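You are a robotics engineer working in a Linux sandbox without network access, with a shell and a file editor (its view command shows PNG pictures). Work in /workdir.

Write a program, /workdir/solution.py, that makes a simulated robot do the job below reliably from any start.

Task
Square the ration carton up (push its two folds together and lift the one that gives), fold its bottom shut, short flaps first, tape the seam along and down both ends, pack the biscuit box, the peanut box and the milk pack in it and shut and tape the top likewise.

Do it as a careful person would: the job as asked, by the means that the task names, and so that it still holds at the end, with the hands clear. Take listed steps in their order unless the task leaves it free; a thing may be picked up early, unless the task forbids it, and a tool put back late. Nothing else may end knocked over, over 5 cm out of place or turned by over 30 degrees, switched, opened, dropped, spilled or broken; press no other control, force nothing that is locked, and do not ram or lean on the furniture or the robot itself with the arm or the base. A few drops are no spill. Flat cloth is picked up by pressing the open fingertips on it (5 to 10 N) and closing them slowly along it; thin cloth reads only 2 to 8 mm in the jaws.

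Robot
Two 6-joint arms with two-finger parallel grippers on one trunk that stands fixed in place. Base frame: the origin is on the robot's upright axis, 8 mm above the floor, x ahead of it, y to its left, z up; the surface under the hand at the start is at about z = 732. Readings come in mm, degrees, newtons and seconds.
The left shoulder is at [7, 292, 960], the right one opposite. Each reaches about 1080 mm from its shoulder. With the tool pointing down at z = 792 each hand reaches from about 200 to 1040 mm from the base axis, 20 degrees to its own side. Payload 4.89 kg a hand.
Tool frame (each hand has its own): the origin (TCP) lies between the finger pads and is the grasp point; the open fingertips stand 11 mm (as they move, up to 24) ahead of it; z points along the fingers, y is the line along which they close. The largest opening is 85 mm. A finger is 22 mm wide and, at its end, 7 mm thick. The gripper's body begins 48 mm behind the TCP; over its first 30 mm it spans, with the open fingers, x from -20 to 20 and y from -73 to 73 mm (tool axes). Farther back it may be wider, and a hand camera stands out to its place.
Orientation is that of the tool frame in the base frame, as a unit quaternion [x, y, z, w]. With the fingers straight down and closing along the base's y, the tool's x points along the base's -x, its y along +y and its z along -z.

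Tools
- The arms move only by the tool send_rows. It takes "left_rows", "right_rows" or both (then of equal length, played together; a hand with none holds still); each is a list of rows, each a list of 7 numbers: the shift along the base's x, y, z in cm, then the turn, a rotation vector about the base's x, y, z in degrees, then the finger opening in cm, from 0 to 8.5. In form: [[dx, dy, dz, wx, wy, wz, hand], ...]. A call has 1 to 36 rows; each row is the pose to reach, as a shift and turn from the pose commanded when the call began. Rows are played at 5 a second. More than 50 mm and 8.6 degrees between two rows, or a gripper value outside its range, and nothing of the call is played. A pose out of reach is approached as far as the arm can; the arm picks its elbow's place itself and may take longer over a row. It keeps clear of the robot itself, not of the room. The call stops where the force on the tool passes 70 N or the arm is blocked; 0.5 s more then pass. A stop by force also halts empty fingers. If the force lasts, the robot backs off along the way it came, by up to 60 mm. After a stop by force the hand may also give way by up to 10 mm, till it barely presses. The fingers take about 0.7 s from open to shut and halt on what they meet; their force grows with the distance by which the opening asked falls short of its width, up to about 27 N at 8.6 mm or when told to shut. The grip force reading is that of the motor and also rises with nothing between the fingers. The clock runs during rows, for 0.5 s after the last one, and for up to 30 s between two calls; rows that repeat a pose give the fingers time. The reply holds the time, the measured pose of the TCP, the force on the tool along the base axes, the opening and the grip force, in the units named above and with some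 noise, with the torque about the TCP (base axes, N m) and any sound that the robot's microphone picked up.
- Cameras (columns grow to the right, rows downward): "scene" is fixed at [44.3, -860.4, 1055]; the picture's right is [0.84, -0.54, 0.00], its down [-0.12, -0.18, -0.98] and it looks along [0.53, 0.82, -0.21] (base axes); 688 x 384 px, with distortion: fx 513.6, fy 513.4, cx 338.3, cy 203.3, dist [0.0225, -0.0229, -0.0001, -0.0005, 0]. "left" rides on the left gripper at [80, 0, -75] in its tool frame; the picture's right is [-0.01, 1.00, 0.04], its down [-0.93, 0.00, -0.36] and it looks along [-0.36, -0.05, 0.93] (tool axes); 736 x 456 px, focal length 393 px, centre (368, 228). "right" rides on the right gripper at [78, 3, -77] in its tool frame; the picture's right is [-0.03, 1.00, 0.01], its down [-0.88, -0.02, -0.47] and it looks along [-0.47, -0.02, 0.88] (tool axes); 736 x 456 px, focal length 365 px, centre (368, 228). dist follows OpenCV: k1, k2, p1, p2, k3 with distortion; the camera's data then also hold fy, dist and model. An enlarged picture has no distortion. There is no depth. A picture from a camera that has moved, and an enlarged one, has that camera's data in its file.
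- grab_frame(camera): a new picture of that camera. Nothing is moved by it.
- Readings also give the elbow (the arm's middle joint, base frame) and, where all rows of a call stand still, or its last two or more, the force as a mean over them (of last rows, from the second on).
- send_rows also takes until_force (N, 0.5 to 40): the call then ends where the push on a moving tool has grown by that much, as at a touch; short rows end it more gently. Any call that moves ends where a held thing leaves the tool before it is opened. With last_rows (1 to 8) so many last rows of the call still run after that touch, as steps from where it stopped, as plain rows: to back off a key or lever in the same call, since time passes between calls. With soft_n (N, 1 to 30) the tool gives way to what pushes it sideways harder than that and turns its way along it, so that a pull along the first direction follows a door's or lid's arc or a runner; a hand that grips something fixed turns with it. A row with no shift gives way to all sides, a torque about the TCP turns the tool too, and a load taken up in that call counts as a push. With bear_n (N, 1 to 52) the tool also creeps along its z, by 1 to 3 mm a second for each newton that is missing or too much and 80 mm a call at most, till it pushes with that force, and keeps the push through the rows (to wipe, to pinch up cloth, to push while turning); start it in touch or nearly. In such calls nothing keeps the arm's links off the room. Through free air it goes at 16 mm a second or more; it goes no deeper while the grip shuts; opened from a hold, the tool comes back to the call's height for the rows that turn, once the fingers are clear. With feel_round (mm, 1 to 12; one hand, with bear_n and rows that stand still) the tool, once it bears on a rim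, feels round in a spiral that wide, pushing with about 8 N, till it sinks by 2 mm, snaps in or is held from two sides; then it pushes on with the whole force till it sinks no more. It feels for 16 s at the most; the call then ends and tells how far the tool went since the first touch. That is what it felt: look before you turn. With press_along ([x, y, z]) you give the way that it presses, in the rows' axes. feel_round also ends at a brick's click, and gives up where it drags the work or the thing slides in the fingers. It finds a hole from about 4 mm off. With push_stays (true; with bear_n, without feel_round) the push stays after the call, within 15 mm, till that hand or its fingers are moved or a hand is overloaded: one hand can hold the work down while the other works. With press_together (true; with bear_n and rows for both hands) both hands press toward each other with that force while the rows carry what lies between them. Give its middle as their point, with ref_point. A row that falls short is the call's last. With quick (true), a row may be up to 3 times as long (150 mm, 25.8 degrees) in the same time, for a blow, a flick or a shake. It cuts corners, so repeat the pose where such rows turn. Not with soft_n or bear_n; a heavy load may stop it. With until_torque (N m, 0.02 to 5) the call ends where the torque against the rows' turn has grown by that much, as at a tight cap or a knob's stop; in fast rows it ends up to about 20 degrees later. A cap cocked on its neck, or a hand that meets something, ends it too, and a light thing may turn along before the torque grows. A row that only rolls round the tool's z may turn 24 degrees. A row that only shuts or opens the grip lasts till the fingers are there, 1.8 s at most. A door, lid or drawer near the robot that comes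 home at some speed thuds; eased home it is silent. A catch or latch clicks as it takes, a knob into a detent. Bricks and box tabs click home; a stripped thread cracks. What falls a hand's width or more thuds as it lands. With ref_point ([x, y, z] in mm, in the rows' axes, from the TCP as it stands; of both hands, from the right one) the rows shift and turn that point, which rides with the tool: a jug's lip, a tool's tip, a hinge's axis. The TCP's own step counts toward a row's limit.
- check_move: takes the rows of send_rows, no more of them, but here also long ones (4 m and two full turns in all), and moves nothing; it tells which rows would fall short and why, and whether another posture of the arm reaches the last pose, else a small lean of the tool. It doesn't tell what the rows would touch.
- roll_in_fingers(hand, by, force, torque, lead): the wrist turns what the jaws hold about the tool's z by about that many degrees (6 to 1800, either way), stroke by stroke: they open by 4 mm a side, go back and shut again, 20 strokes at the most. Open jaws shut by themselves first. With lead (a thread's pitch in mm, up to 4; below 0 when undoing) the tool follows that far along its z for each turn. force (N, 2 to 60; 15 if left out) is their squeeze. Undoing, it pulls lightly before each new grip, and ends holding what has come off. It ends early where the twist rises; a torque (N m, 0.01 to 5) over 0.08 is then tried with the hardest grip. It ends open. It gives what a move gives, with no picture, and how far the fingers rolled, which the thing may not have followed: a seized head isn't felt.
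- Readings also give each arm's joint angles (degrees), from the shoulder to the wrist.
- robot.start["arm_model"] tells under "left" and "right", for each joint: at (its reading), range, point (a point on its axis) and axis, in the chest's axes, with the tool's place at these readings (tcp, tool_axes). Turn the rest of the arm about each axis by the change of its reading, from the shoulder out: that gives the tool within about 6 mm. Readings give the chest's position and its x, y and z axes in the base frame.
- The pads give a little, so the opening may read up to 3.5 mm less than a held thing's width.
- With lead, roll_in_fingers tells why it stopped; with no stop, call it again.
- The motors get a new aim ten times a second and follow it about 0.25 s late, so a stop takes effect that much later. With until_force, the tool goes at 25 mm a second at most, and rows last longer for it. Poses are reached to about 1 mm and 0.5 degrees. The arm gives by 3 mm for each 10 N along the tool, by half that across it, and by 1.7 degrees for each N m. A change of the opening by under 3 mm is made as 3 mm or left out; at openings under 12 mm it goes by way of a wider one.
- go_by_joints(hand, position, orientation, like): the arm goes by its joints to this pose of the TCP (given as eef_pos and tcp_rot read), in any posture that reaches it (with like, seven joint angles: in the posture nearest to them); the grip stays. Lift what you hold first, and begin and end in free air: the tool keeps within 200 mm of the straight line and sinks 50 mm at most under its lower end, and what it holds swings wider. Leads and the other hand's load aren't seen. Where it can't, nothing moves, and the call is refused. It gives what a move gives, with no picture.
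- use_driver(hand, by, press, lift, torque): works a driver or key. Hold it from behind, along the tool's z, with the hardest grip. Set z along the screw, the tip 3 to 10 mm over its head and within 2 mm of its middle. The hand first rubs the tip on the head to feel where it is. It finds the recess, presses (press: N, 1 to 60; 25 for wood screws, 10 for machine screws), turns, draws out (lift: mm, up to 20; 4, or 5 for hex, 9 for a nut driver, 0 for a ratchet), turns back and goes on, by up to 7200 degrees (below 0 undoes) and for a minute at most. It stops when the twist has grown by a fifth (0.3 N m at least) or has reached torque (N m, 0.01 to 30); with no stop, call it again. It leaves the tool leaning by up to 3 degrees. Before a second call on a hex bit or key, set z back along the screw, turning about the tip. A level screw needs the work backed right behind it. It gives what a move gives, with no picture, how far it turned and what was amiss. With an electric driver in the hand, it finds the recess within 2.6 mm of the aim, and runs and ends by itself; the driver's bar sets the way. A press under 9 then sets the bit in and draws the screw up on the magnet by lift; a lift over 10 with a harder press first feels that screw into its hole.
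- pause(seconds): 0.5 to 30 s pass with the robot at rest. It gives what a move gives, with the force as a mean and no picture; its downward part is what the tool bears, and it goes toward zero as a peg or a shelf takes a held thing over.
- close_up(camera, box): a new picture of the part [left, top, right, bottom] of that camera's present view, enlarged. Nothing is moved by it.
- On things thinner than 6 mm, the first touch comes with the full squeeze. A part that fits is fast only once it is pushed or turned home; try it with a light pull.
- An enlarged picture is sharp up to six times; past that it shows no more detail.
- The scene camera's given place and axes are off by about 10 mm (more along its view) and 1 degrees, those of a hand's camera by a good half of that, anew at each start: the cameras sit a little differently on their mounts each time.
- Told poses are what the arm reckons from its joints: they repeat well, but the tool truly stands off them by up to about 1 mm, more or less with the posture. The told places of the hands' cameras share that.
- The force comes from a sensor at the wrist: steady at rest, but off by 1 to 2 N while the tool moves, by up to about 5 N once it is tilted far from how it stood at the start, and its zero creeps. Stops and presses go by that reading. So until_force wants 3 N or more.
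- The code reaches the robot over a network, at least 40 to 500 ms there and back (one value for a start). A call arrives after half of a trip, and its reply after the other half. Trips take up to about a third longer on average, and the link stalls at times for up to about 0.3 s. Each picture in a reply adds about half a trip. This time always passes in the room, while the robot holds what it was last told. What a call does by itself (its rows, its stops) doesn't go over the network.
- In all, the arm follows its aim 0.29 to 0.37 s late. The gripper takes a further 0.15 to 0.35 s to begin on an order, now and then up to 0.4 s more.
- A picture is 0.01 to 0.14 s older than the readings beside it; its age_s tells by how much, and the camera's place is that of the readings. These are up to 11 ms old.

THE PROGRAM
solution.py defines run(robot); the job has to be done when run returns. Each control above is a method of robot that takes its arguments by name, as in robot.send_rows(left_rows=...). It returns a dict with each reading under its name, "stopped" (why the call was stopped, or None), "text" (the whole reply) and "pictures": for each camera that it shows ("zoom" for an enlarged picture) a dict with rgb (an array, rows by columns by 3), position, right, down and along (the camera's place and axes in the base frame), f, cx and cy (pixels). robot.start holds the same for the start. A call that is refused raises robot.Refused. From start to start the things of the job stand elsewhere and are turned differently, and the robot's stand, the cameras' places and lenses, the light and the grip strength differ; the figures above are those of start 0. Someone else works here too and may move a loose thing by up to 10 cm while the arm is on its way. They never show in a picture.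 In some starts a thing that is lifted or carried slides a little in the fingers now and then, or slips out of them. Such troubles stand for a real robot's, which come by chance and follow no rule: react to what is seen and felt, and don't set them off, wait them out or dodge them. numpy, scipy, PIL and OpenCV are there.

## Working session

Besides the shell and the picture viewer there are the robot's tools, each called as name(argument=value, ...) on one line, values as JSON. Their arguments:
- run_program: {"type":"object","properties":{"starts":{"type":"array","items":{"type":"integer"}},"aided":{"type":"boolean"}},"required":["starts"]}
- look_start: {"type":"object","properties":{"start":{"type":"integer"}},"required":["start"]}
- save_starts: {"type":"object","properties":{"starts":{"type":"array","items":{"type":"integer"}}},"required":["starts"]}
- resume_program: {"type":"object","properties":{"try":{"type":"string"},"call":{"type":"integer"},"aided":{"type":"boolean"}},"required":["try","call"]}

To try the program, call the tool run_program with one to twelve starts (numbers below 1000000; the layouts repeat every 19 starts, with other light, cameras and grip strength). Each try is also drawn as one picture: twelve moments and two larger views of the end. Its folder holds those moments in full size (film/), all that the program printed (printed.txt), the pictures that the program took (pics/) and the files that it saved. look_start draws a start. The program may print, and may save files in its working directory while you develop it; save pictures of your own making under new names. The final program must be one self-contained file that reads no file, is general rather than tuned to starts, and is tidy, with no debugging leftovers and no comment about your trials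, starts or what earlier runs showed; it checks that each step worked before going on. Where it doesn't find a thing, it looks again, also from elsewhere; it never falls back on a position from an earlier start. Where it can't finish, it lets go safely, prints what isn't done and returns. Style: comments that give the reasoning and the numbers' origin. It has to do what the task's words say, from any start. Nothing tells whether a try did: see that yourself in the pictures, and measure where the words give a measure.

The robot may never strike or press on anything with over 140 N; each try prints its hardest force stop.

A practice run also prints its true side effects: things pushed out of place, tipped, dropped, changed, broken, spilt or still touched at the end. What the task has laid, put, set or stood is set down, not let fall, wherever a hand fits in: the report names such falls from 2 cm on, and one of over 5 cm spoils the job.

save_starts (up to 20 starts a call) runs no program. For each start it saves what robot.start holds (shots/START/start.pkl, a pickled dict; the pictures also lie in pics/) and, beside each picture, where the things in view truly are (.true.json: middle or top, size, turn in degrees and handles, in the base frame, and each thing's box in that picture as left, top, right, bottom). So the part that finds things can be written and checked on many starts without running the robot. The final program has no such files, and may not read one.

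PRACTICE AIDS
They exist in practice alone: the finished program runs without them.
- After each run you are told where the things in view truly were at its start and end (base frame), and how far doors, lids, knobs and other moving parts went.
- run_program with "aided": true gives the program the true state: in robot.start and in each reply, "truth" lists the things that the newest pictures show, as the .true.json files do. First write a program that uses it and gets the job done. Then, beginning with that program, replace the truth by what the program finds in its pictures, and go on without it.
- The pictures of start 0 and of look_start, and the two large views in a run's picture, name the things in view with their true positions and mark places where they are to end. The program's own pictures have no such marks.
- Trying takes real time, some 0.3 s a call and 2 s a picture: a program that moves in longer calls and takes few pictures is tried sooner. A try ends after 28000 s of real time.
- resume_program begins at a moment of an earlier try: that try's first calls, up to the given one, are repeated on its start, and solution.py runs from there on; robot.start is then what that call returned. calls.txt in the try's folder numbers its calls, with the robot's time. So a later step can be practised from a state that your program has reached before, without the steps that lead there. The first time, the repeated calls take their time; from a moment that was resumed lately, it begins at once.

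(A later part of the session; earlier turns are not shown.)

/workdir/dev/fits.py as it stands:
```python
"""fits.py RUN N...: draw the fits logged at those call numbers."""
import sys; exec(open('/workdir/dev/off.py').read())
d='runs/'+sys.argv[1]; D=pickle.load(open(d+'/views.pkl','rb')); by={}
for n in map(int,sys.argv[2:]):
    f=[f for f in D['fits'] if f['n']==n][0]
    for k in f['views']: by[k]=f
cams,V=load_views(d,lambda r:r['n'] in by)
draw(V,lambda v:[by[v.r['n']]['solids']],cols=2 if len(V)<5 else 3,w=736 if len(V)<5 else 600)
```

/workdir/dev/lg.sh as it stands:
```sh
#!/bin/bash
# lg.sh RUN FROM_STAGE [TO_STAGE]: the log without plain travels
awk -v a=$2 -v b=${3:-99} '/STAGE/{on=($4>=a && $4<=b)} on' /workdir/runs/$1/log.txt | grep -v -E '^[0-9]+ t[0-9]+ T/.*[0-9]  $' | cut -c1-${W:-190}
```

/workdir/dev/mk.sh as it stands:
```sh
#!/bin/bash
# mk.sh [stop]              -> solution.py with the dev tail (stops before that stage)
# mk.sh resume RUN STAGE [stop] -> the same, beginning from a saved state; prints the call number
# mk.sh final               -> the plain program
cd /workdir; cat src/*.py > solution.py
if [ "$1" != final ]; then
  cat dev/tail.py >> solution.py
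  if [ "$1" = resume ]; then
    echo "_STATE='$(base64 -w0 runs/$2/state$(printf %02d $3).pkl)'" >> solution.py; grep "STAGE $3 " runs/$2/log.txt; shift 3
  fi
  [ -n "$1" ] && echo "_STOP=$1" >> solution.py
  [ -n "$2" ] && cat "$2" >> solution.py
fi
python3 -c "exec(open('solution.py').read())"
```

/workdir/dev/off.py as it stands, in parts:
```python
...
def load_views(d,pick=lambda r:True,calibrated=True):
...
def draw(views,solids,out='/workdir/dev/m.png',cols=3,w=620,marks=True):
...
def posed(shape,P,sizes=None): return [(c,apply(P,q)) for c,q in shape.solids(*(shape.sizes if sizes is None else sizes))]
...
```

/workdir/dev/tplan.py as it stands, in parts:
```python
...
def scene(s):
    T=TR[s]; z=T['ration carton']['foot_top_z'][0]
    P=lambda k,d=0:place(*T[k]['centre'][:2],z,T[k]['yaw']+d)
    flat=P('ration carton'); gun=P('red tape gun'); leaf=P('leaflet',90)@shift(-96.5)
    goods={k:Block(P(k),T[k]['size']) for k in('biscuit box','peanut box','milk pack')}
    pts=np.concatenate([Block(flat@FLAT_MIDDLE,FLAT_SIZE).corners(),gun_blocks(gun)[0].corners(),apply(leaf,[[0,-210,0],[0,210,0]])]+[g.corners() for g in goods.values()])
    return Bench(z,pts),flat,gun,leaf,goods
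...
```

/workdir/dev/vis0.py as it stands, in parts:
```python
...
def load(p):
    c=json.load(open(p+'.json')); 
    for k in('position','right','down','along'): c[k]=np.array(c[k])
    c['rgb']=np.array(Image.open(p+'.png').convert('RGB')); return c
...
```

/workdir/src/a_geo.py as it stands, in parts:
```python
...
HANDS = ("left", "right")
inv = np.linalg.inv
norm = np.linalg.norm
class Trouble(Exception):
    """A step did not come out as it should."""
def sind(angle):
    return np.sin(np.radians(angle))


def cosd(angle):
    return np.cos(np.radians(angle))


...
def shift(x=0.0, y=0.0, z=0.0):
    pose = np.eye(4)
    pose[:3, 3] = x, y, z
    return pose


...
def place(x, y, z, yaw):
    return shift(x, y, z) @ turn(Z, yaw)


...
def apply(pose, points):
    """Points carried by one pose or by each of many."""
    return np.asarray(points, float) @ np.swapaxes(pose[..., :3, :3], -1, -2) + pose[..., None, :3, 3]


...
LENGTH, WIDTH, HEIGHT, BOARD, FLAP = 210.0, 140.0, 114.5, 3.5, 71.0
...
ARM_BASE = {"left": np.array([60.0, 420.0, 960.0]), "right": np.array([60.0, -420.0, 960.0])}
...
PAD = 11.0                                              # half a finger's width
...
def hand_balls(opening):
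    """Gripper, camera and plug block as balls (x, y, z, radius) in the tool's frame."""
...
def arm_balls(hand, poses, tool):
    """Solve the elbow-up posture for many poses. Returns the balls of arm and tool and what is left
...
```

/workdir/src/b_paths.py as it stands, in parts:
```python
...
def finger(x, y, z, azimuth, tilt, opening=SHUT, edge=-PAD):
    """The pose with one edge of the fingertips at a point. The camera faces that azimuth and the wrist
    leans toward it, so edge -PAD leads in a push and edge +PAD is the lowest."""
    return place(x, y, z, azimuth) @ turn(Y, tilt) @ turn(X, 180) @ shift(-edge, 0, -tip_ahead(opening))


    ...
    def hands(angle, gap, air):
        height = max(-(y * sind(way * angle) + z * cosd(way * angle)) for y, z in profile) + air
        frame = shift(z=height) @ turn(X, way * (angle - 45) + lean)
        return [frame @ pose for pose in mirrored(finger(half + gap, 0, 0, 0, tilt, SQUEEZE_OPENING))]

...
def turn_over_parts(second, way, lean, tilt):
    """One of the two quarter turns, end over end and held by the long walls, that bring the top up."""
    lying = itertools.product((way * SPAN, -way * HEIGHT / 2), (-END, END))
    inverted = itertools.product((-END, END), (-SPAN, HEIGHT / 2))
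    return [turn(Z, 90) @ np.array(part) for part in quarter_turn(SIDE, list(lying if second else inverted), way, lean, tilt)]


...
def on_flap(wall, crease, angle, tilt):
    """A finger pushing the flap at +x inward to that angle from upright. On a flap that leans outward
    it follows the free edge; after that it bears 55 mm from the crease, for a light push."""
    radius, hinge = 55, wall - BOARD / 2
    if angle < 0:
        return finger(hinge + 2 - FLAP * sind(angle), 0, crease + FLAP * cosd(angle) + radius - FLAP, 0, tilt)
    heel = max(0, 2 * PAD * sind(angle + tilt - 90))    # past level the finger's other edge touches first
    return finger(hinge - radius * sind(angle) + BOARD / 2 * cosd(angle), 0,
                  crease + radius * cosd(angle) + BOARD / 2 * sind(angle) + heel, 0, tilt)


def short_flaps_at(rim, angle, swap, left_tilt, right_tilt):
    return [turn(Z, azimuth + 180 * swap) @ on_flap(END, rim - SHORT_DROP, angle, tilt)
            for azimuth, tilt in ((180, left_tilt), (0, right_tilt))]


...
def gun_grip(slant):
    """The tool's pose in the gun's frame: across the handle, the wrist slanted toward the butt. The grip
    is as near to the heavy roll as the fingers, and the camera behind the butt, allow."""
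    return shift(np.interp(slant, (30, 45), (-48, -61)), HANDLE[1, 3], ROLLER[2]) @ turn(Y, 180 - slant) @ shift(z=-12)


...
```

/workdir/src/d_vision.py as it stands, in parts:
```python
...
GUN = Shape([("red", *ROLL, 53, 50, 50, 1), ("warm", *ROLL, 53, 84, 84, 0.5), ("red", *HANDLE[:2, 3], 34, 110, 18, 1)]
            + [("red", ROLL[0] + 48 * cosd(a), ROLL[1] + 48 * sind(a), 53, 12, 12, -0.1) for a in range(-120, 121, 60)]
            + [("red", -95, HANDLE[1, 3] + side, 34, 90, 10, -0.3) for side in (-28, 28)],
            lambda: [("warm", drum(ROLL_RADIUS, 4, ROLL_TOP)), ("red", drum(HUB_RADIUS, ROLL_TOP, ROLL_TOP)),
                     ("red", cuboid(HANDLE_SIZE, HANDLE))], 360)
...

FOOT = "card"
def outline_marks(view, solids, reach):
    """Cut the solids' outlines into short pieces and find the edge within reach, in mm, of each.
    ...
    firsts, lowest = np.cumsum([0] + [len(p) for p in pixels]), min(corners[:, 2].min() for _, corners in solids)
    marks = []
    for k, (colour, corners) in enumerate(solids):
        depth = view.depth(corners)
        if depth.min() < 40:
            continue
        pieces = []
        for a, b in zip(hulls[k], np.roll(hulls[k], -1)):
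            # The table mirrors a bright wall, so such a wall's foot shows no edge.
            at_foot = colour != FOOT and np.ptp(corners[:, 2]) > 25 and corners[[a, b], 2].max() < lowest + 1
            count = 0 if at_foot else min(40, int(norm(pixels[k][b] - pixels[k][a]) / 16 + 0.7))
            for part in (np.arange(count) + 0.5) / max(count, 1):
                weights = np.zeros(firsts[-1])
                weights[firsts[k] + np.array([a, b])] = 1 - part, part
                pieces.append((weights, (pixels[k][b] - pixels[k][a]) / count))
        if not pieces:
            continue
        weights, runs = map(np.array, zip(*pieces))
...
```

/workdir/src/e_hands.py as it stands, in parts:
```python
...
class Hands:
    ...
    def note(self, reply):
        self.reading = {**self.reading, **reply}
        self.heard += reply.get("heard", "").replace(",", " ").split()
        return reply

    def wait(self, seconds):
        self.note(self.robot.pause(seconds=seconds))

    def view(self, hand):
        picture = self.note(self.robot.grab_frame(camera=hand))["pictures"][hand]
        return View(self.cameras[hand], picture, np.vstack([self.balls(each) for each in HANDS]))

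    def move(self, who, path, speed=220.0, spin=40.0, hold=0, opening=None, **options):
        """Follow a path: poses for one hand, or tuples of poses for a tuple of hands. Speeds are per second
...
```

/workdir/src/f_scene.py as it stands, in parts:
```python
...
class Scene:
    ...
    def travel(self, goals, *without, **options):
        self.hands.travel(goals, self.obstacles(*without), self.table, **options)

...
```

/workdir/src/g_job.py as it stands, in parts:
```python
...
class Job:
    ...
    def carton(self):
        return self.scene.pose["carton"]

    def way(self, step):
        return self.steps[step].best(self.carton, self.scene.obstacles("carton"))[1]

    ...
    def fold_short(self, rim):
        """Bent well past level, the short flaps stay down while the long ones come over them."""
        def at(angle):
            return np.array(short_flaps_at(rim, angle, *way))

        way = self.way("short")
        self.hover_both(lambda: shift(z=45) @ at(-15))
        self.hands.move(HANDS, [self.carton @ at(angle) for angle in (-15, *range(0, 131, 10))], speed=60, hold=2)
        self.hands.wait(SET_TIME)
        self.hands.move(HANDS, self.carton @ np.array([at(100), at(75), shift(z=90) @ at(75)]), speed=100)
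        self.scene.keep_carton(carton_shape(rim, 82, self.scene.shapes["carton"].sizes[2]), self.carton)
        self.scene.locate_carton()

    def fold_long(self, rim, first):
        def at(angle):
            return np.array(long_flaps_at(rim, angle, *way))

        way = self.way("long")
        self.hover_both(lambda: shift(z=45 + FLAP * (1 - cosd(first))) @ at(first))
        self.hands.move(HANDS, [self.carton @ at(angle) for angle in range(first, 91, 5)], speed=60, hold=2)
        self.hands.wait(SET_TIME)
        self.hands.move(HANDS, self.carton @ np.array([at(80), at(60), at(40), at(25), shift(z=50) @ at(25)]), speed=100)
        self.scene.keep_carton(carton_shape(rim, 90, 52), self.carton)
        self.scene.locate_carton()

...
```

```bash
cd /workdir && python3 - <<'EOF'
import re
p='src/d_vision.py'; s=open(p).read()
s=s.replace('FOOT = "card"\n','').replace('colour != FOOT and ','').replace("a bright wall, so such a wall's foot shows no edge","a wall, so the wall's foot may show no edge")
open(p,'w').write(s)
p='src/b_paths.py'; s=open(p).read()
s=s.replace('''    heel = max(0, 2 * PAD * sind(angle + tilt - 90))    # past level the finger's other edge touches first
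    return finger(hinge - radius * sind(angle) + BOARD / 2 * cosd(angle), 0,
                  crease + radius * cosd(angle) + BOARD / 2 * sind(angle) + heel, 0, tilt)
''','''    edge = -PAD
    if angle + tilt > 90:       # now the finger's other edge bears; it slides outward to keep clear of the wall
        edge, radius = PAD, np.interp(angle, (100, 145), (radius - 2 * PAD, 48))
    return finger(hinge - radius * sind(angle) + BOARD / 2 * cosd(angle), 0,
                  crease + radius * cosd(angle) + BOARD / 2 * sind(angle), 0, min(tilt, 166 - angle), edge=edge)
''')
open(p,'w').write(s)
EOF
cat > dev/x1.py <<'EOF'
def _fs(self,rim):
    at=lambda a:np.array(short_flaps_at(rim,a,*way)); way=self.way('short'); h=self.hands
    self.scene.travel(dict(zip(HANDS,self.carton@shift(z=45)@at(-15))))
    h.move(HANDS,[self.carton@at(a) for a in(-15,*range(0,131,10))],speed=60,hold=2); h.note(h.robot.grab_frame(camera='scene'))
    for a in(136,142,148,154):
        t=h.move(HANDS,[self.carton@at(a)],speed=30,hold=2,until_force=10); h.note(h.robot.grab_frame(camera='scene')); h.view('left')
        if t: break
    h.wait(10)
    h.move(HANDS,self.carton@np.array([at(130),at(100),at(75),shift(z=90)@at(75)]),speed=100); h.view('left'); h.view('right')
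Job.fold_short=_fs
EOF
dev/mk.sh resume 028_start13 5 6 dev/x1.py
```

```text
102 # STAGE 5 fold the bottom's short flaps
```

resume_program(try="028_start13", call=102, aided=true)

```text
start 13: the program ran to its end; ended at 215 s after 19 calls; force stops 0; side effects: none; picture: runs/029_start13/film.png
truly, at the start (base frame, mm): ration carton middle [467.0, -33.0, 740.0], turned -78.0 degrees; biscuit box middle [319.0, 208.0, 757.0], turned -51.0 degrees; ration carton inside top [418.0, -43.0, 812.0], turned -78.0 degrees; peanut box middle [518.0, 230.0, 754.0], turned 138.0 degrees; milk pack middle [405.0, 137.0, 789.0], turned -30.0 degrees; ration carton back top flap middle [585.0, -150.0, 749.0], turned to 0.0 degrees (shut 90.0, open 0.0); ration carton right top flap middle [589.0, -186.0, 743.0], turned to -0.0 degrees (shut 90.0, open 0.0); ration carton back wall middle [496.0, -170.0, 749.0], turned to 178.0 degrees (shut 90.0, open 0.0); ration carton right wall middle [503.0, -204.0, 743.0], turned to 2.0 degrees (shut 90.0, open 0.0); red tape gun middle [558.0, -414.0, 768.0], turned 52.0 degrees; ration carton back bottom flap middle [407.0, -189.0, 749.0], turned to 0.0 degrees (shut 90.0, open 0.0); ration carton right bottom flap middle [418.0, -222.0, 743.0], turned to -0.0 degrees (shut 90.0, open 0.0); ration carton front top flap middle [556.0, -14.0, 740.0], turned to 0.0 degrees (shut 90.0, open 0.0); leaflet middle [837.0, -31.0, 871.0], turned -82.0 degrees; ration carton left top flap middle [545.0, 20.0, 747.0], turned to 0.0 degrees (shut 90.0, open 0.0); ration carton left wall middle [459.0, 2.0, 747.0], turned to 2.0 degrees (shut 90.0, open 0.0)
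truly, at the end (base frame, mm): ration carton middle [565.0, 23.0, 865.0], turned 169.0 degrees; biscuit box middle [319.0, 208.0, 757.0], turned -51.0 degrees; ration carton inside top [552.0, -48.0, 915.0], turned 169.0 degrees; peanut box middle [518.0, 230.0, 754.0], turned 138.0 degrees; milk pack middle [405.0, 137.0, 789.0], turned -30.0 degrees; ration carton right bottom flap middle [481.0, -35.0, 915.0], turned to 93.1 degrees (shut 90.0, open 0.0); ration carton left bottom flap middle [621.0, -61.0, 915.0], turned to 92.2 degrees (shut 90.0, open 0.0); ration carton front bottom flap middle [565.0, 23.0, 956.0], turned to 0.0 degrees (shut 90.0, open 0.0); ration carton back bottom flap middle [537.0, -118.0, 956.0], turned to 0.2 degrees (shut 90.0, open 0.0); ration carton right wall middle [446.0, -28.0, 865.0], turned to 89.0 degrees (shut 90.0, open 0.0); ration carton left wall middle [656.0, -68.0, 865.0], turned to 89.0 degrees (shut 90.0, open 0.0); ration carton back wall middle [537.0, -118.0, 865.0], turned to 91.0 degrees (shut 90.0, open 0.0); ration carton right top flap middle [446.0, -28.0, 778.0], turned to -0.0 degrees (shut 90.0, open 0.0); ration carton left top flap middle [656.0, -68.0, 778.0], turned to 0.0 degrees (shut 90.0, open 0.0); ration carton front top flap middle [565.0, 23.0, 774.0], turned to 0.1 degrees (shut 90.0, open 0.0); ration carton back top flap middle [537.0, -118.0, 774.0], turned to 0.2 degrees (shut 90.0, open 0.0)
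truly, parts that move: ration carton back top flap turns from 90 (shut) to 0 (open) degrees: 0 at the start, -0.1 to 0.2 on the way, 0.2 at the end; ration carton right top flap turns from 90 (shut) to 0 (open) degrees: -0 at the start, -0 to -0 on the way, -0 at the end; ration carton back wall turns from 90 (shut) to 0 (open) degrees: 178 at the start, 45.2 to 178 on the way, 91 at the end; ration carton right wall turns from 90 (shut) to 0 (open) degrees: 2 at the start, 2 to 134.8 on the way, 89 at the end; ration carton back bottom flap turns from 90 (shut) to 0 (open) degrees: 0 at the start, 0 to 0.2 on the way, 0.2 at the end; ration carton right bottom flap turns from 90 (shut) to 0 (open) degrees: -0 at the start, -0 to 153.6 on the way, 93.1 at the end; ration carton front top flap turns from 90 (shut) to 0 (open) degrees: 0 at the start, 0 to 0.4 on the way, 0.1 at the end; ration carton left top flap turns from 90 (shut) to 0 (open) degrees: 0 at the start, 0 to 0 on the way, 0 at the end
real 41
```

```bash
cd /workdir && dev/lg.sh 029_start13 5
```

```text
102 # STAGE 5 fold the bottom's short flaps
102 # way short (1, 15, 15) 35
104 t193 _fs L(-0.5 -0.9 3.1) R(0.2 -0.6 3.5) w 0.0 0.0  
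105 = W89 B 126 126 0 0 T 0 0 0 0 C[565, 23, 865] y169.0 t90 M[551.  -47.5 865. ]
106 t195 _fs L(0.9 -0.2 1.7) R(-0.2 -0.6 3.2) w 0.0 0.0  
107 = W89 B 132 134 0 0 T 0 0 0 0 C[565, 23, 865] y169.0 t90 M[551.  -47.5 865. ]
109 t197 _fs L(1.1 0.8 2.2) R(-0.5 -0.3 2.4) w 0.0 0.0  
110 = W89 B 139 140 0 0 T 0 0 0 0 C[565, 23, 865] y169.0 t90 M[551.  -47.5 865. ]
111 = W89 B 139 140 0 0 T 0 0 - 0 C[565, 23, 865] y169.0 t90 M[551.  -47.5 865. ]
112 t198 _fs L(1.1 -0.5 2.0) R(-1.2 -1.0 2.3) w 0.0 0.0  
113 = W89 B 145 146 0 0 T 0 0 - 0 C[565, 23, 865] y169.0 t90 M[551.  -47.5 865. ]
115 t200 _fs L(1.9 -0.6 0.8) R(-2.1 1.3 0.8) w 0.0 0.0  
116 = W89 B 151 153 0 0 T 0 0 - 0 C[565, 22, 865] y169.0 t90 M[551. -48. 865.]
118 t212 wait/_fs L(1.5 -0.4 0.6) R(-2.0 1.2 0.3) w 0.0 0.0  
119 t214 _fs L(-0.6 0.1 -0.9) R(0.9 -0.3 -0.8) w 0.0 0.0  
120 = W89 B 92 93 0 0 T 0 0 0 0 C[565, 23, 865] y169.0 t90 M[551. -48. 865.]
121 # STAGE 6 fold the bottom's long flaps
```

```bash
cd /workdir && python3 - <<'EOF'
p='src/g_job.py'; s=open(p).read()
s=s.replace('''(-15, *range(0, 131, 10))], speed=60, hold=2)''','''(-15, *range(0, 141, 10), 147)], speed=60, hold=2)''')
s=s.replace('''[at(100), at(75), shift''','''[at(130), at(100), at(75), shift''')
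s=s.replace('''        self.hands.move(HANDS, [self.carton @ at(angle) for angle in range(first, 91, 5)], speed=60, hold=2)
''','''        if self.hands.move(HANDS, [self.carton @ at(angle) for angle in range(first, 91, 5)], speed=60, hold=2, until_force=28):
            raise Trouble("the long flaps jammed")
''')
open(p,'w').write(s)
EOF
dev/mk.sh
```

```text
(no output)
```

run_program(starts=[9,0], aided=true)

```text
start 9: the program ran to its end; ended at 185 s after 104 calls; force stops 0; side effects: none; picture: runs/030_start9/film.png
truly, at the start (base frame, mm): ration carton middle [664.0, -227.0, 739.0], turned -91.0 degrees; biscuit box middle [840.0, 89.0, 756.0], turned -165.0 degrees; ration carton inside top [614.0, -226.0, 811.0], turned -91.0 degrees; peanut box middle [834.0, 228.0, 754.0], turned 133.0 degrees; milk pack middle [739.0, 8.0, 788.0], turned -100.0 degrees; ration carton back bottom flap middle [570.0, -365.0, 748.0], turned to 0.0 degrees (shut 90.0, open 0.0); ration carton right bottom flap middle [573.0, -400.0, 742.0], turned to -0.0 degrees (shut 90.0, open 0.0); ration carton back wall middle [661.0, -367.0, 748.0], turned to 178.0 degrees (shut 90.0, open 0.0); ration carton right wall middle [661.0, -402.0, 742.0], turned to 2.0 degrees (shut 90.0, open 0.0); red tape gun middle [660.0, -577.0, 766.0], turned -25.0 degrees; ration carton right top flap middle [748.0, -403.0, 742.0], turned to -0.0 degrees (shut 90.0, open 0.0); ration carton back top flap middle [753.0, -368.0, 748.0], turned to 0.0 degrees (shut 90.0, open 0.0); ration carton front bottom flap middle [572.0, -225.0, 739.0], turned to 0.0 degrees (shut 90.0, open 0.0); ration carton left bottom flap middle [577.0, -190.0, 746.0], turned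 to 0.0 degrees (shut 90.0, open 0.0); ration carton left wall middle [664.0, -192.0, 746.0], turned to 2.0 degrees (shut 90.0, open 0.0); ration carton front top flap middle [755.0, -229.0, 739.0], turned to 0.0 degrees (shut 90.0, open 0.0)
truly, at the end (base frame, mm): ration carton middle [641.0, -234.0, 864.0], turned -10.0 degrees; biscuit box middle [840.0, 89.0, 756.0], turned -165.0 degrees; ration carton inside top [654.0, -163.0, 914.0], turned -10.0 degrees; peanut box middle [834.0, 228.0, 754.0], turned 133.0 degrees; milk pack middle [739.0, 8.0, 788.0], turned -100.0 degrees; ration carton back bottom flap middle [685.0, -97.0, 955.0], turned to -0.2 degrees (shut 90.0, open 0.0); ration carton front bottom flap middle [641.0, -234.0, 955.0], turned to 0.0 degrees (shut 90.0, open 0.0); ration carton right bottom flap middle [768.0, -185.0, 951.0], turned to -0.0 degrees (shut 90.0, open 0.0); ration carton left bottom flap middle [558.0, -146.0, 951.0], turned to 0.0 degrees (shut 90.0, open 0.0); ration carton back wall middle [685.0, -97.0, 864.0], turned to 97.9 degrees (shut 90.0, open 0.0); ration carton right wall middle [768.0, -185.0, 864.0], turned to 82.1 degrees (shut 90.0, open 0.0); ration carton left wall middle [558.0, -146.0, 864.0], turned to 82.1 degrees (shut 90.0, open 0.0)
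truly, parts that move: ration carton back bottom flap turns from 90 (shut) to 0 (open) degrees: 0 at the start, -0.2 to 0 on the way, -0.2 at the end; ration carton right bottom flap turns from 90 (shut) to 0 (open) degrees: -0 at the start, -0 to -0 on the way, -0 at the end; ration carton back wall turns from 90 (shut) to 0 (open) degrees: 178 at the start, 45.2 to 178 on the way, 97.9 at the end; ration carton right wall turns from 90 (shut) to 0 (open) degrees: 2 at the start, 2 to 134.8 on the way, 82.1 at the end; ration carton right top flap turns from 90 (shut) to 0 (open) degrees: -0 at the start, -0 to -0 on the way, -0 at the end; ration carton back top flap turns from 90 (shut) to 0 (open) degrees: 0 at the start, 0 to 0.1 on the way, 0.1 at the end; ration carton front bottom flap turns from 90 (shut) to 0 (open) degrees: 0 at the start, 0 to 0 on the way, 0 at the end; ration carton left bottom flap turns from 90 (shut) to 0 (open) degrees: 0 at the start, 0 to 0 on the way, 0 at the end
Stopped because the carton does not look as it should. Not done: slide it to where there is room; fold the bottom's short flaps; fold the bottom's long flaps; take the gun; tape the bottom; return the gun; turn the carton over; open its top; pack the goods; fold the top's short flaps; fold the top's long flaps; take the gun; tape the top; return the gun; look
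real 205

start 0: the program ran to its end; ended at 356 s after 174 calls; force stops 0; side effects: wj carton is still touched; wj carton back is still touched; picture: runs/030_start0/film.png
truly, at the start (base frame, mm): ration carton middle [402.0, -167.0, 733.0], turned -79.0 degrees; biscuit box middle [342.0, 41.0, 752.0], turned 13.0 degrees; ration carton inside top [353.0, -176.0, 805.0], turned -79.0 degrees; peanut box middle [453.0, 114.0, 749.0], turned 12.0 degrees; milk pack middle [620.0, 25.0, 777.0], turned 42.0 degrees; ration carton left top flap middle [481.0, -116.0, 740.0], turned to 0.0 degrees (shut 90.0, open 0.0); ration carton right wall middle [435.0, -339.0, 736.0], turned to 2.0 degrees (shut 90.0, open 0.0); ration carton back wall middle [429.0, -304.0, 742.0], turned to 178.0 degrees (shut 90.0, open 0.0); ration carton right top flap middle [521.0, -322.0, 736.0], turned to -0.0 degrees (shut 90.0, open 0.0); ration carton back top flap middle [518.0, -287.0, 742.0], turned to 0.0 degrees (shut 90.0, open 0.0); ration carton front top flap middle [492.0, -149.0, 733.0], turned to 0.0 degrees (shut 90.0, open 0.0); ration carton right bottom flap middle [350.0, -355.0, 736.0], turned to -0.0 degrees (shut 90.0, open 0.0); ration carton back bottom flap middle [339.0, -321.0, 742.0], turned to 0.0 degrees (shut 90.0, open 0.0); ration carton left wall middle [396.0, -132.0, 740.0], turned to 2.0 degrees (shut 90.0, open 0.0); red tape gun middle [468.0, -621.0, 760.0], turned 32.0 degrees; leaflet middle [784.0, -217.0, 864.0], turned -95.0 degrees
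truly, at the end (base frame, mm): ration carton middle [407.0, -99.0, 888.0], turned -128.0 degrees; biscuit box middle [342.0, 41.0, 752.0], turned 13.0 degrees; ration carton inside top [470.0, -139.0, 934.0], turned -128.0 degrees; peanut box middle [453.0, 114.0, 749.0], turned 12.0 degrees; milk pack middle [620.0, 25.0, 777.0], turned 42.0 degrees; ration carton back wall middle [517.0, -192.0, 883.0], turned to 92.0 degrees (shut 90.0, open 0.0); ration carton front bottom flap middle [440.0, -109.0, 963.0], turned to 52.8 degrees (shut 90.0, open 0.0); ration carton back bottom flap middle [506.0, -167.0, 962.0], turned to 49.5 degrees (shut 90.0, open 0.0); ration carton back top flap middle [505.0, -201.0, 793.0], turned to 0.7 degrees (shut 90.0, open 0.0); ration carton front top flap middle [395.0, -109.0, 798.0], turned to 0.7 degrees (shut 90.0, open 0.0); ration carton right bottom flap middle [427.0, -197.0, 949.0], turned to 88.3 degrees (shut 90.0, open 0.0); ration carton right wall middle [397.0, -229.0, 903.0], turned to 88.0 degrees (shut 90.0, open 0.0); ration carton left wall middle [527.0, -63.0, 869.0], turned to 88.0 degrees (shut 90.0, open 0.0); ration carton right top flap middle [386.0, -237.0, 816.0], turned to -0.0 degrees (shut 90.0, open 0.0); ration carton left top flap middle [515.0, -71.0, 782.0], turned to 0.0 degrees (shut 90.0, open 0.0); leaflet middle [784.0, -217.0, 864.0], turned -95.0 degrees
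truly, parts that move: ration carton left top flap turns from 90 (shut) to 0 (open) degrees: 0 at the start, 0 to 0 on the way, 0 at the end; ration carton right wall turns from 90 (shut) to 0 (open) degrees: 2 at the start, 2 to 135 on the way, 88 at the end; ration carton back wall turns from 90 (shut) to 0 (open) degrees: 178 at the start, 45 to 178 on the way, 92 at the end; ration carton right top flap turns from 90 (shut) to 0 (open) degrees: -0 at the start, -0 to -0 on the way, -0 at the end; ration carton back top flap turns from 90 (shut) to 0 (open) degrees: 0 at the start, 0 to 1.4 on the way, 0.7 at the end; ration carton front top flap turns from 90 (shut) to 0 (open) degrees: 0 at the start, -0.2 to 1 on the way, 0.7 at the end; ration carton right bottom flap turns from 90 (shut) to 0 (open) degrees: -0 at the start, -0 to 146.2 on the way, 88.3 at the end; ration carton back bottom flap turns from 90 (shut) to 0 (open) degrees: 0 at the start, 0 to 85.3 on the way, 49.5 at the end
['rip', 'snap']
Stopped because an arm did not reach its pose. Not done: turn the carton over; open its top; pack the goods; fold the top's short flaps; fold the top's long flaps; take the gun; tape the top; return the gun; look
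real 418
```

```bash
cd /workdir && dev/lg.sh 030_start9 3 | grep -v spot | head -30; dev/lg.sh 030_start0 6
```

```text
76 # STAGE 3 stand it bottom up
76 # way stand (10, 35) 33
77 # way stand (10, 35) 33
78 = W87 B 0 0 0 0 T 0 0 0 0 C[658, -180, 739] y-73.0 t0 M[ 659. -182.  811.]
79 # fit still_there/hover/stand_up (659.1 -180.6 737.2 -70.8) [88.1] 0.55 from (658.5 -178.6 737.2 -72.3)
79 # way stand (10, 35) 33
80 t137 roll/stand_up L(-0.4 1.7 0.1) R(0.1 0.0 -1.5) w 70.8 70.4  
81 t139 roll/stand_up L(-4.5 13.1 -0.6) R(3.7 -11.9 -2.4) w 71.2 70.8  
82 t144 roll/stand_up L(-2.0 12.2 0.2) R(3.9 -13.1 -1.4) w 70.8 70.8  
83 t145 roll/stand_up L(-1.5 12.8 1.6) R(3.8 -13.6 0.3) w 70.8 70.8  
84 t148 roll/stand_up L(1.6 1.3 0.1) R(0.4 -1.8 -1.3) w 70.4 70.4  
86 = W90 B 0 0 0 0 T 0 0 0 - C[591, -201, 864] y-73.0 t90 M[ 659. -179.  864.]
87 # fit locate_carton/stand_up (659.7 -177.3 737.2 -72.9) [0.9 4.9 3.8 0.9] 0.61 from (658.5 -178.6 737.2 -72.3)
87 # STAGE 4 slide it to where there is room
87 # plan B 10 (672.0 -168.0 737.2 170.0) 45
89 = W90 B 0 0 0 0 T 0 0 0 0 C[591, -201, 864] y-73.0 t90 M[ 659. -179.  864.]
90 # fit still_there/hover/slide (658.4 -176.3 737.2 -72.9) [-1.4  4.9  7.1  0.4] 0.81 from (659.7 -177.3 737.2 -72.9)
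91 t163 slide L(-0.2 0.7 1.1) R(0.5 -0.4 -0.3) w 40.0 40.0  
92 t165 grip/slide L(0.0 1.0 0.8) R(0.6 -0.4 -0.5) w 3.6 40.0  
93 t169 slide L(-0.9 0.3 0.4) R(0.5 -0.5 -0.4) w 3.6 40.0  
94 t171 grip/slide L(-1.0 -0.4 0.6) R(0.5 -0.4 -0.5) w 40.0 40.0  
95 t173 slide L(-1.1 0.4 1.0) R(0.6 -0.3 -0.5) w 40.0 40.0  
97 = W82 B 0 0 0 0 T 0 - 0 0 C[641, -234, 864] y-10.0 t90 M[ 663.  -165.5  864. ]
98 # fit locate_carton/slide (655.7 -158.0 737.2 169.6) [ 2.5 -5.2 -2.1  9.1] 0.48 from (672.0 -168.0 737.2 170.0)
98 # fit locate_carton/slide (660.9 -182.1 737.2 161.8) [ -0.6   5.9 -10.3  -1.8] 0.53 from 
100 = W- B 0 0 0 0 T - - - - C[641, -234, 864] y-10.0 t90
101 # fit locate_carton/slide (654.6 -162.5 737.2 170.3) [ 0.3 -3.2  0.4  3.9] 0.55 from (672.0 -168.0 737.2 170.0)
101 # fit locate_carton/slide (631.8 -131.1 737.2 -128.0) [-3.3 -1.6 -0.6  6.3] 0.14 from 
103 = W82 B 0 0 0 0 T - - - - C[641, -234, 864] y-10.0 t90 M[ 663.  -165.5  864. ]
104 # fit locate_carton/slide (671.9 -169.9 737.2 169.7) [-5.4  8.   3.5  0.9] 0.47 from (672.0 -168.0 737.2 170.0)
108 # STAGE 6 fold the bottom's long flaps
108 # way long (24,) 35
110 = W89 B 87 88 0 0 T 0 0 0 0 C[403, -95, 858] y-131.0 t90 M[ 457.5 -142.   858. ]
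111 # fit still_there/hover/fold_long (456.5 -141.4 731.1 -130.5) [81.8 79.9 -3.5  5.8] 0.48 from (457.7 -141.7 731.1 -130.5)
112 t210 fold_long L(-1.1 0.2 8.3) R(0.0 0.5 7.9) w 0.0 0.0  
113 t220 wait/fold_long L(-0.7 -0.6 6.8) R(-0.1 0.6 6.6) w 0.0 0.0  
114 t222 fold_long L(-1.2 -1.0 0.0) R(0.0 0.9 -0.9) w 0.0 0.0  
116 = W89 B 87 88 48 49 T 0 0 0 - C[404, -95, 858] y-131.0 t90 M[ 457.5 -142.5  858. ]
117 # fit locate_carton/fold_long (457.8 -142.1 731.1 -130.5) [89.8 79.5 53.1 50.7] 0.68 from (457.7 -141.7 731.1 -130.5)
117 # STAGE 7 take the gun
119 = W- B - - - - T - - - - C[404, -95, 858] y-131.0 t90
121 = W89 B 87 88 48 49 T - 0 - 0 C[404, -95, 858] y-131.0 t90
123 = W- B - - - - T - - - - C[404, -95, 858] y-131.0 t90
123 # spot find/locate/take_gun (466.5 -620.1 731.1 30.0) 0.96
123 # fit locate/take_gun (466.7 -620.2 731.1 31.8) [] 0.89 from 
125 = W89 B - - - - T - - - - C[404, -95, 858] y-131.0 t90
125 # fit still_there/hover/take_gun (467.3 -621.1 731.1 31.3) [] 0.56 from (466.7 -620.2 731.1 31.8)
126 t241 take_gun L(0.6 -0.4 -0.3) R(-0.7 -2.2 1.1) w 0.0 49.9  
127 t243 grip/take_gun L(0.6 -0.1 -0.3) R(-0.3 -2.2 1.0) w 0.0 22.1  
128 = W- B - - - - T - 0 - - C[404, -95, 858] y-131.0 t90
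129 t246 take_gun L(0.2 -0.2 -0.3) R(-0.9 -1.8 -3.6) w 0.0 22.1  
129 # STAGE 8 tape the bottom
129 # way tape start (80, -35, 28, 72) 34
131 = W89 B 87 88 48 49 T - - - - C[404, -95, 858] y-131.0 t90 M[ 457.5 -142.5  858. ]
133 = W89 B 87 88 48 49 T - - 0 - C[404, -95, 858] y-131.0 t90 M[ 457.5 -142.5  858. ]
135 = W89 B 87 88 48 49 T - - - - C[404, -95, 858] y-131.0 t90 M[ 457.5 -142.5  858. ]
137 = W89 B 87 88 48 49 T - - - - M[ 457.5 -142.5  858. ]
139 t264 tape L(-0.4 -1.4 11.4) R(-0.8 0.9 -4.4) w 86.0 22.1  
140 t266 tape L(-0.2 -1.5 12.1) R(-0.7 0.8 -4.7) w 86.4 22.1  
141 t270 tape L(-0.4 -1.6 10.2) R(-0.4 0.2 -4.6) w 86.4 22.1  
142 t271 tape L(-1.3 -1.5 10.2) R(1.1 2.6 -4.9) w 86.4 22.1  
143 t273 press/tape L(-2.3 -1.5 10.0) R(1.0 2.7 -4.7) w 86.8 22.1  
144 t277 press/tape L(-2.0 -1.4 9.8) R(1.1 2.4 -4.6) w 86.8 22.1  
145 t279 tape L(-0.6 -2.1 9.3) R(-0.1 1.9 -3.9) w 87.1 22.1  
146 t283 press/tape L(-0.4 -3.5 7.7) R(-1.6 2.4 0.2) w 86.8 22.1  
147 t285 tape L(-0.2 -0.9 -0.3) R(-1.0 1.0 1.4) w 85.2 22.1  
149 t297 press/tape L(0.3 -1.1 0.8) R(-0.3 -0.3 -0.1) w 85.2 22.1  
149 # way tape end (-40, 35) 35
151 t301 tape L(-1.2 -0.3 0.4) R(-0.1 -0.3 -0.1) w 85.2 22.1  
152 t302 tape L(-2.2 -0.3 13.8) R(0.1 -0.2 -0.9) w 85.6 22.1  
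153 t307 tape L(-1.3 -1.4 14.4) R(-0.5 -0.2 -4.4) w 85.6 22.1  
154 t311 press/tape L(-1.4 -1.4 14.1) R(-3.5 -2.3 -4.2) w 85.6 22.1 rip 
155 t313 tape L(0.0 -1.0 13.4) R(-1.4 -0.5 -5.3) w 85.6 22.1 snap 
156 t316 tape L(-1.0 -1.0 13.7) R(-0.3 0.6 -5.1) w 85.6 22.1  
157 t318 tape L(-1.2 -1.4 -0.1) R(-0.9 0.7 -5.7) w 85.2 22.1  
157 # STAGE 9 return the gun
159 t323 return_gun L(0.5 -1.0 -0.5) R(-0.8 -2.2 -2.3) w 85.2 22.1  
160 t325 touch/return_gun L(1.0 -1.6 -0.3) R(-0.7 -1.6 -1.7) w 85.2 22.1  ['stopped in row 8 (right hand): touch']
161 t327 grip/return_gun L(1.3 -1.3 -0.6) R(-0.8 -2.1 0.9) w 85.2 50.9  
162 t329 return_gun L(0.3 -0.7 -0.1) R(-0.6 -2.8 0.2) w 85.2 50.9  
162 # STAGE 10 turn the carton over
164 = W92 B 88 88 53 49 T 0 0 1 0 C[408, -98, 858] y-131.0 t90 M[ 463.5 -143.5  858. ]
165 # fit locate_carton/turn_over (462.0 -144.4 731.1 -131.0) [90.  75.9 89.5 52.3] 0.67 from (457.8 -142.1 731.1 -130.5)
167 # way over (-1, 12, 33) 12
171 # fit still_there/hover/turn_over (464.5 -143.0 731.1 -140.5) [90.  75.9 89.5 52.3] 0.42 from (462.0 -144.4 731.1 -131.0)
172 t352 roll/turn_over L(-0.8 0.3 -0.4) R(-1.4 -0.8 0.0) w 70.3 70.3  
173 t354 roll/turn_over L(-9.5 7.8 0.7) R(6.9 -8.3 -1.1) w 71.2 71.2  
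174 t356 roll/turn_over L(-8.7 4.8 -1.5) R(6.3 -6.9 0.0) w 71.5 70.8  ['right hand out of reach, approached as far as the arm can: row 3 (row 3: joint 6 at its end (1 is at the shoulder); sh
```

View /workdir/runs/030_start0/film.png

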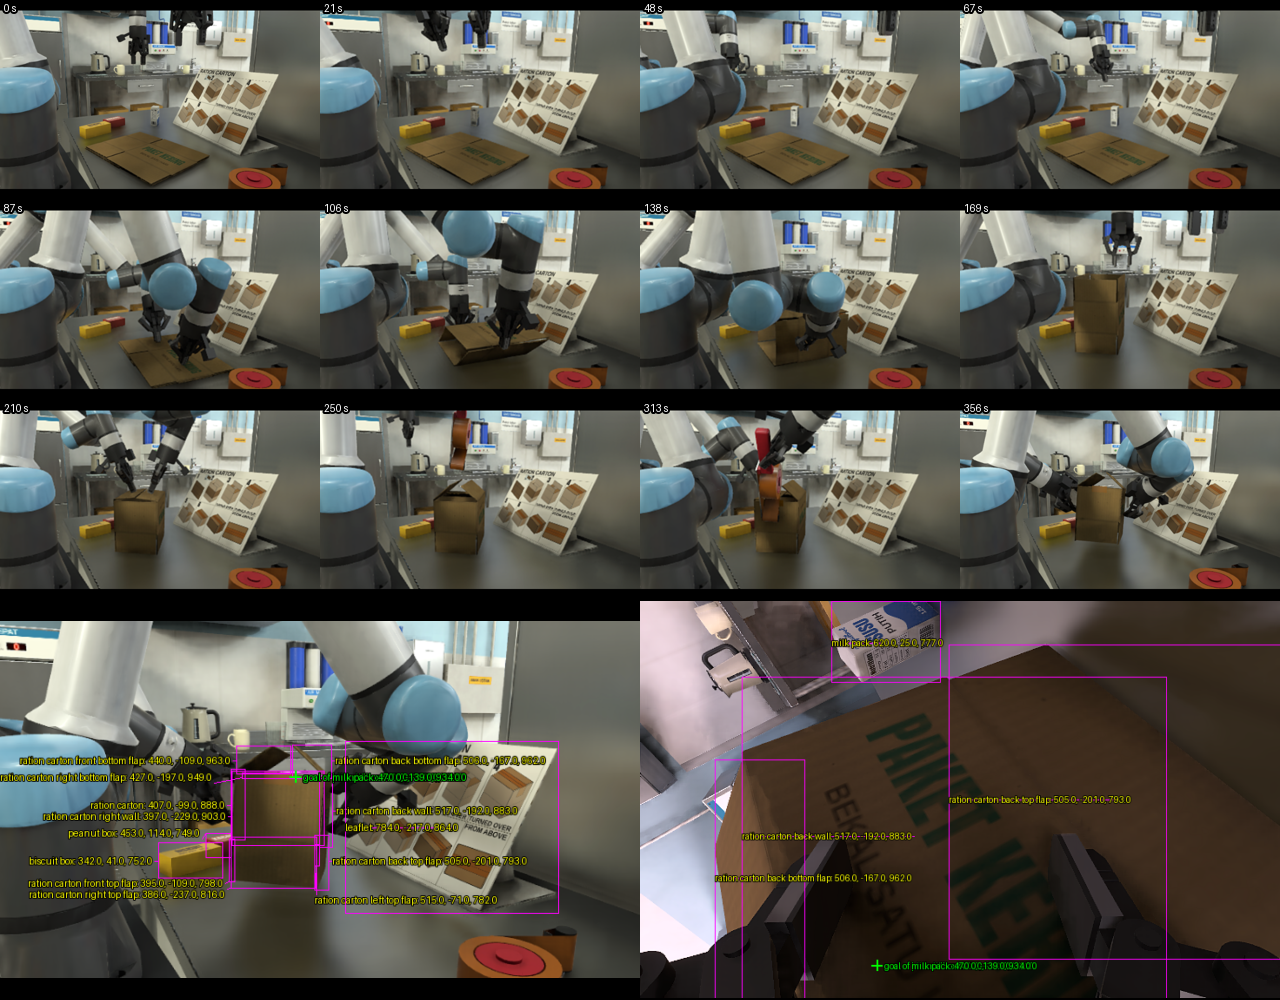

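```bash
cd /workdir && export OMP_NUM_THREADS=1; python3 - <<'EOF'
exec(open('/workdir/dev/off.py').read())
S=pickle.load(open(glob.glob('shots/*/start.pkl')[0],'rb'))
for h in HANDS: print([j['range'] for j in S['arm_model'][h]['joints']] if 'joints' in S['arm_model'][h] else S['arm_model'][h])
C=place(462,-144.4,731.1,-131)
P=C@np.concatenate(turn_over_parts(0,-1,12,33))[:,1]
side=-1;base=ARM_BASE['right']; z=P[:,:3,2]; x=P[:,:3,0]; wrist=P[:,:3,3]-242*z; out=wrist-base
pan=np.arctan2(out[:,1],out[:,0])+side*np.arcsin(134/norm(out[:,:2],axis=1)); ahead=np.stack([np.cos(pan),np.sin(pan),0*pan],1); across=np.cross(Z,ahead)
print(np.round(np.degrees(np.arccos((z*across).sum(1)))))
print(np.round(arm_balls('right',P,hand_balls(70))[2]))
cams,V=load_views('runs/030_start0',lambda r:125<=r['n']<=137)
g=gun_grip(45)
draw(V,lambda v:[posed(GUN,v.r['poses']['right']@inv(g))+[('warm',apply(v.r['poses']['right']@inv(g),[(141+12.5*cosd(a),-50+12.5*sind(a),z) for a in range(0,360,30) for z in(4,52)]))]] if v.r['n']>126 else [],w=600,marks=False)
EOF
tail -2 runs/030_start0/log.txt
```

```text
{'at': [5.24, 8.66, 0.0, 83.13, 91.8, 90.0, 5.28], 'range': [[-170.0, 170.0], [-95.0, 112.0], [0.0, 0.0], [2.0, 164.0], [-66.0, 273.0], [-170.0, 170.0], [-175.0, 175.0]], 'point': [[60.0, 420.0, 0.0], [47.4, 282.6, 0.0], [47.4, 282.6, 0.0], [123.1, 407.2, 420.2], [513.3, 371.4, 407.9], [501.7, 245.0, 407.9], [601.3, 235.8, 307.9]], 'axis': [[0.0, 0.0, -1.0], [0.0913, 0.9958, 0.0], [0.0, 0.0, 0.0], [0.0913, 0.9958, 0.0], [-0.0913, -0.9958, 0.0], [0.9958, -0.0913, 0.0002], [-0.0002, 0.0, 1.0]], 'slides': [False, False, False, False, False, False, False], 'tcp': [601.3, 235.8, 165.9], 'tool_axes': [[-1.0, -0.0007, -0.0002], [-0.0007, 1.0, 0.0], [0.0002, 0.0, -1.0]]}
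{'at': [11.25, 3.42, 0.0, 102.07, 105.47, 89.99, 11.23], 'range': [[-170.0, 170.0], [-95.0, 112.0], [0.0, 0.0], [2.0, 164.0], [-66.0, 273.0], [-170.0, 170.0], [-175.0, 175.0]], 'point': [[60.0, -420.0, 0.0], [33.1, -284.7, 0.0], [33.1, -284.7, 0.0], [83.5, -408.2, 424.2], [454.0, -334.5, 319.6], [429.2, -209.9, 319.6], [527.3, -190.4, 219.5]], 'axis': [[0.0, 0.0, 1.0], [-0.1951, 0.9808, 0.0], [0.0, 0.0, 0.0], [-0.1951, 0.9808, 0.0], [0.1951, -0.9808, 0.0], [-0.9808, -0.1951, 0.0003], [-0.0003, 0.0002, -1.0]], 'slides': [False, False, False, False, False, False, False], 'tcp': [527.2, -190.4, 77.5], 'tool_axes': [[-1.0, -0.0003, 0.0003], [-0.0003, 1.0, 0.0002], [-0.0003, 0.0002, -1.0]]}
[31. 31. 30. 30. 38. 45. 52. 59. 65. 71. 76. 80. 84. 84. 85. 85. 86.]
[ 12.  11.   5.   5. -20.   6.  29.  50.  70.  89. 105. 105. 105. 105.
 105. 105. 105.]
173 t354 roll/turn_over L(-9.5 7.8 0.7) R(6.9 -8.3 -1.1) w 71.2 71.2  
174 t356 roll/turn_over L(-8.7 4.8 -1.5) R(6.3 -6.9 0.0) w 71.5 70.8  ['right hand out of reach, approached as far as the arm can: row 3 (row 3: joint 6 at its end (1 is at the shoulder); short by 9.0 mm and 5.0 degrees)']
```

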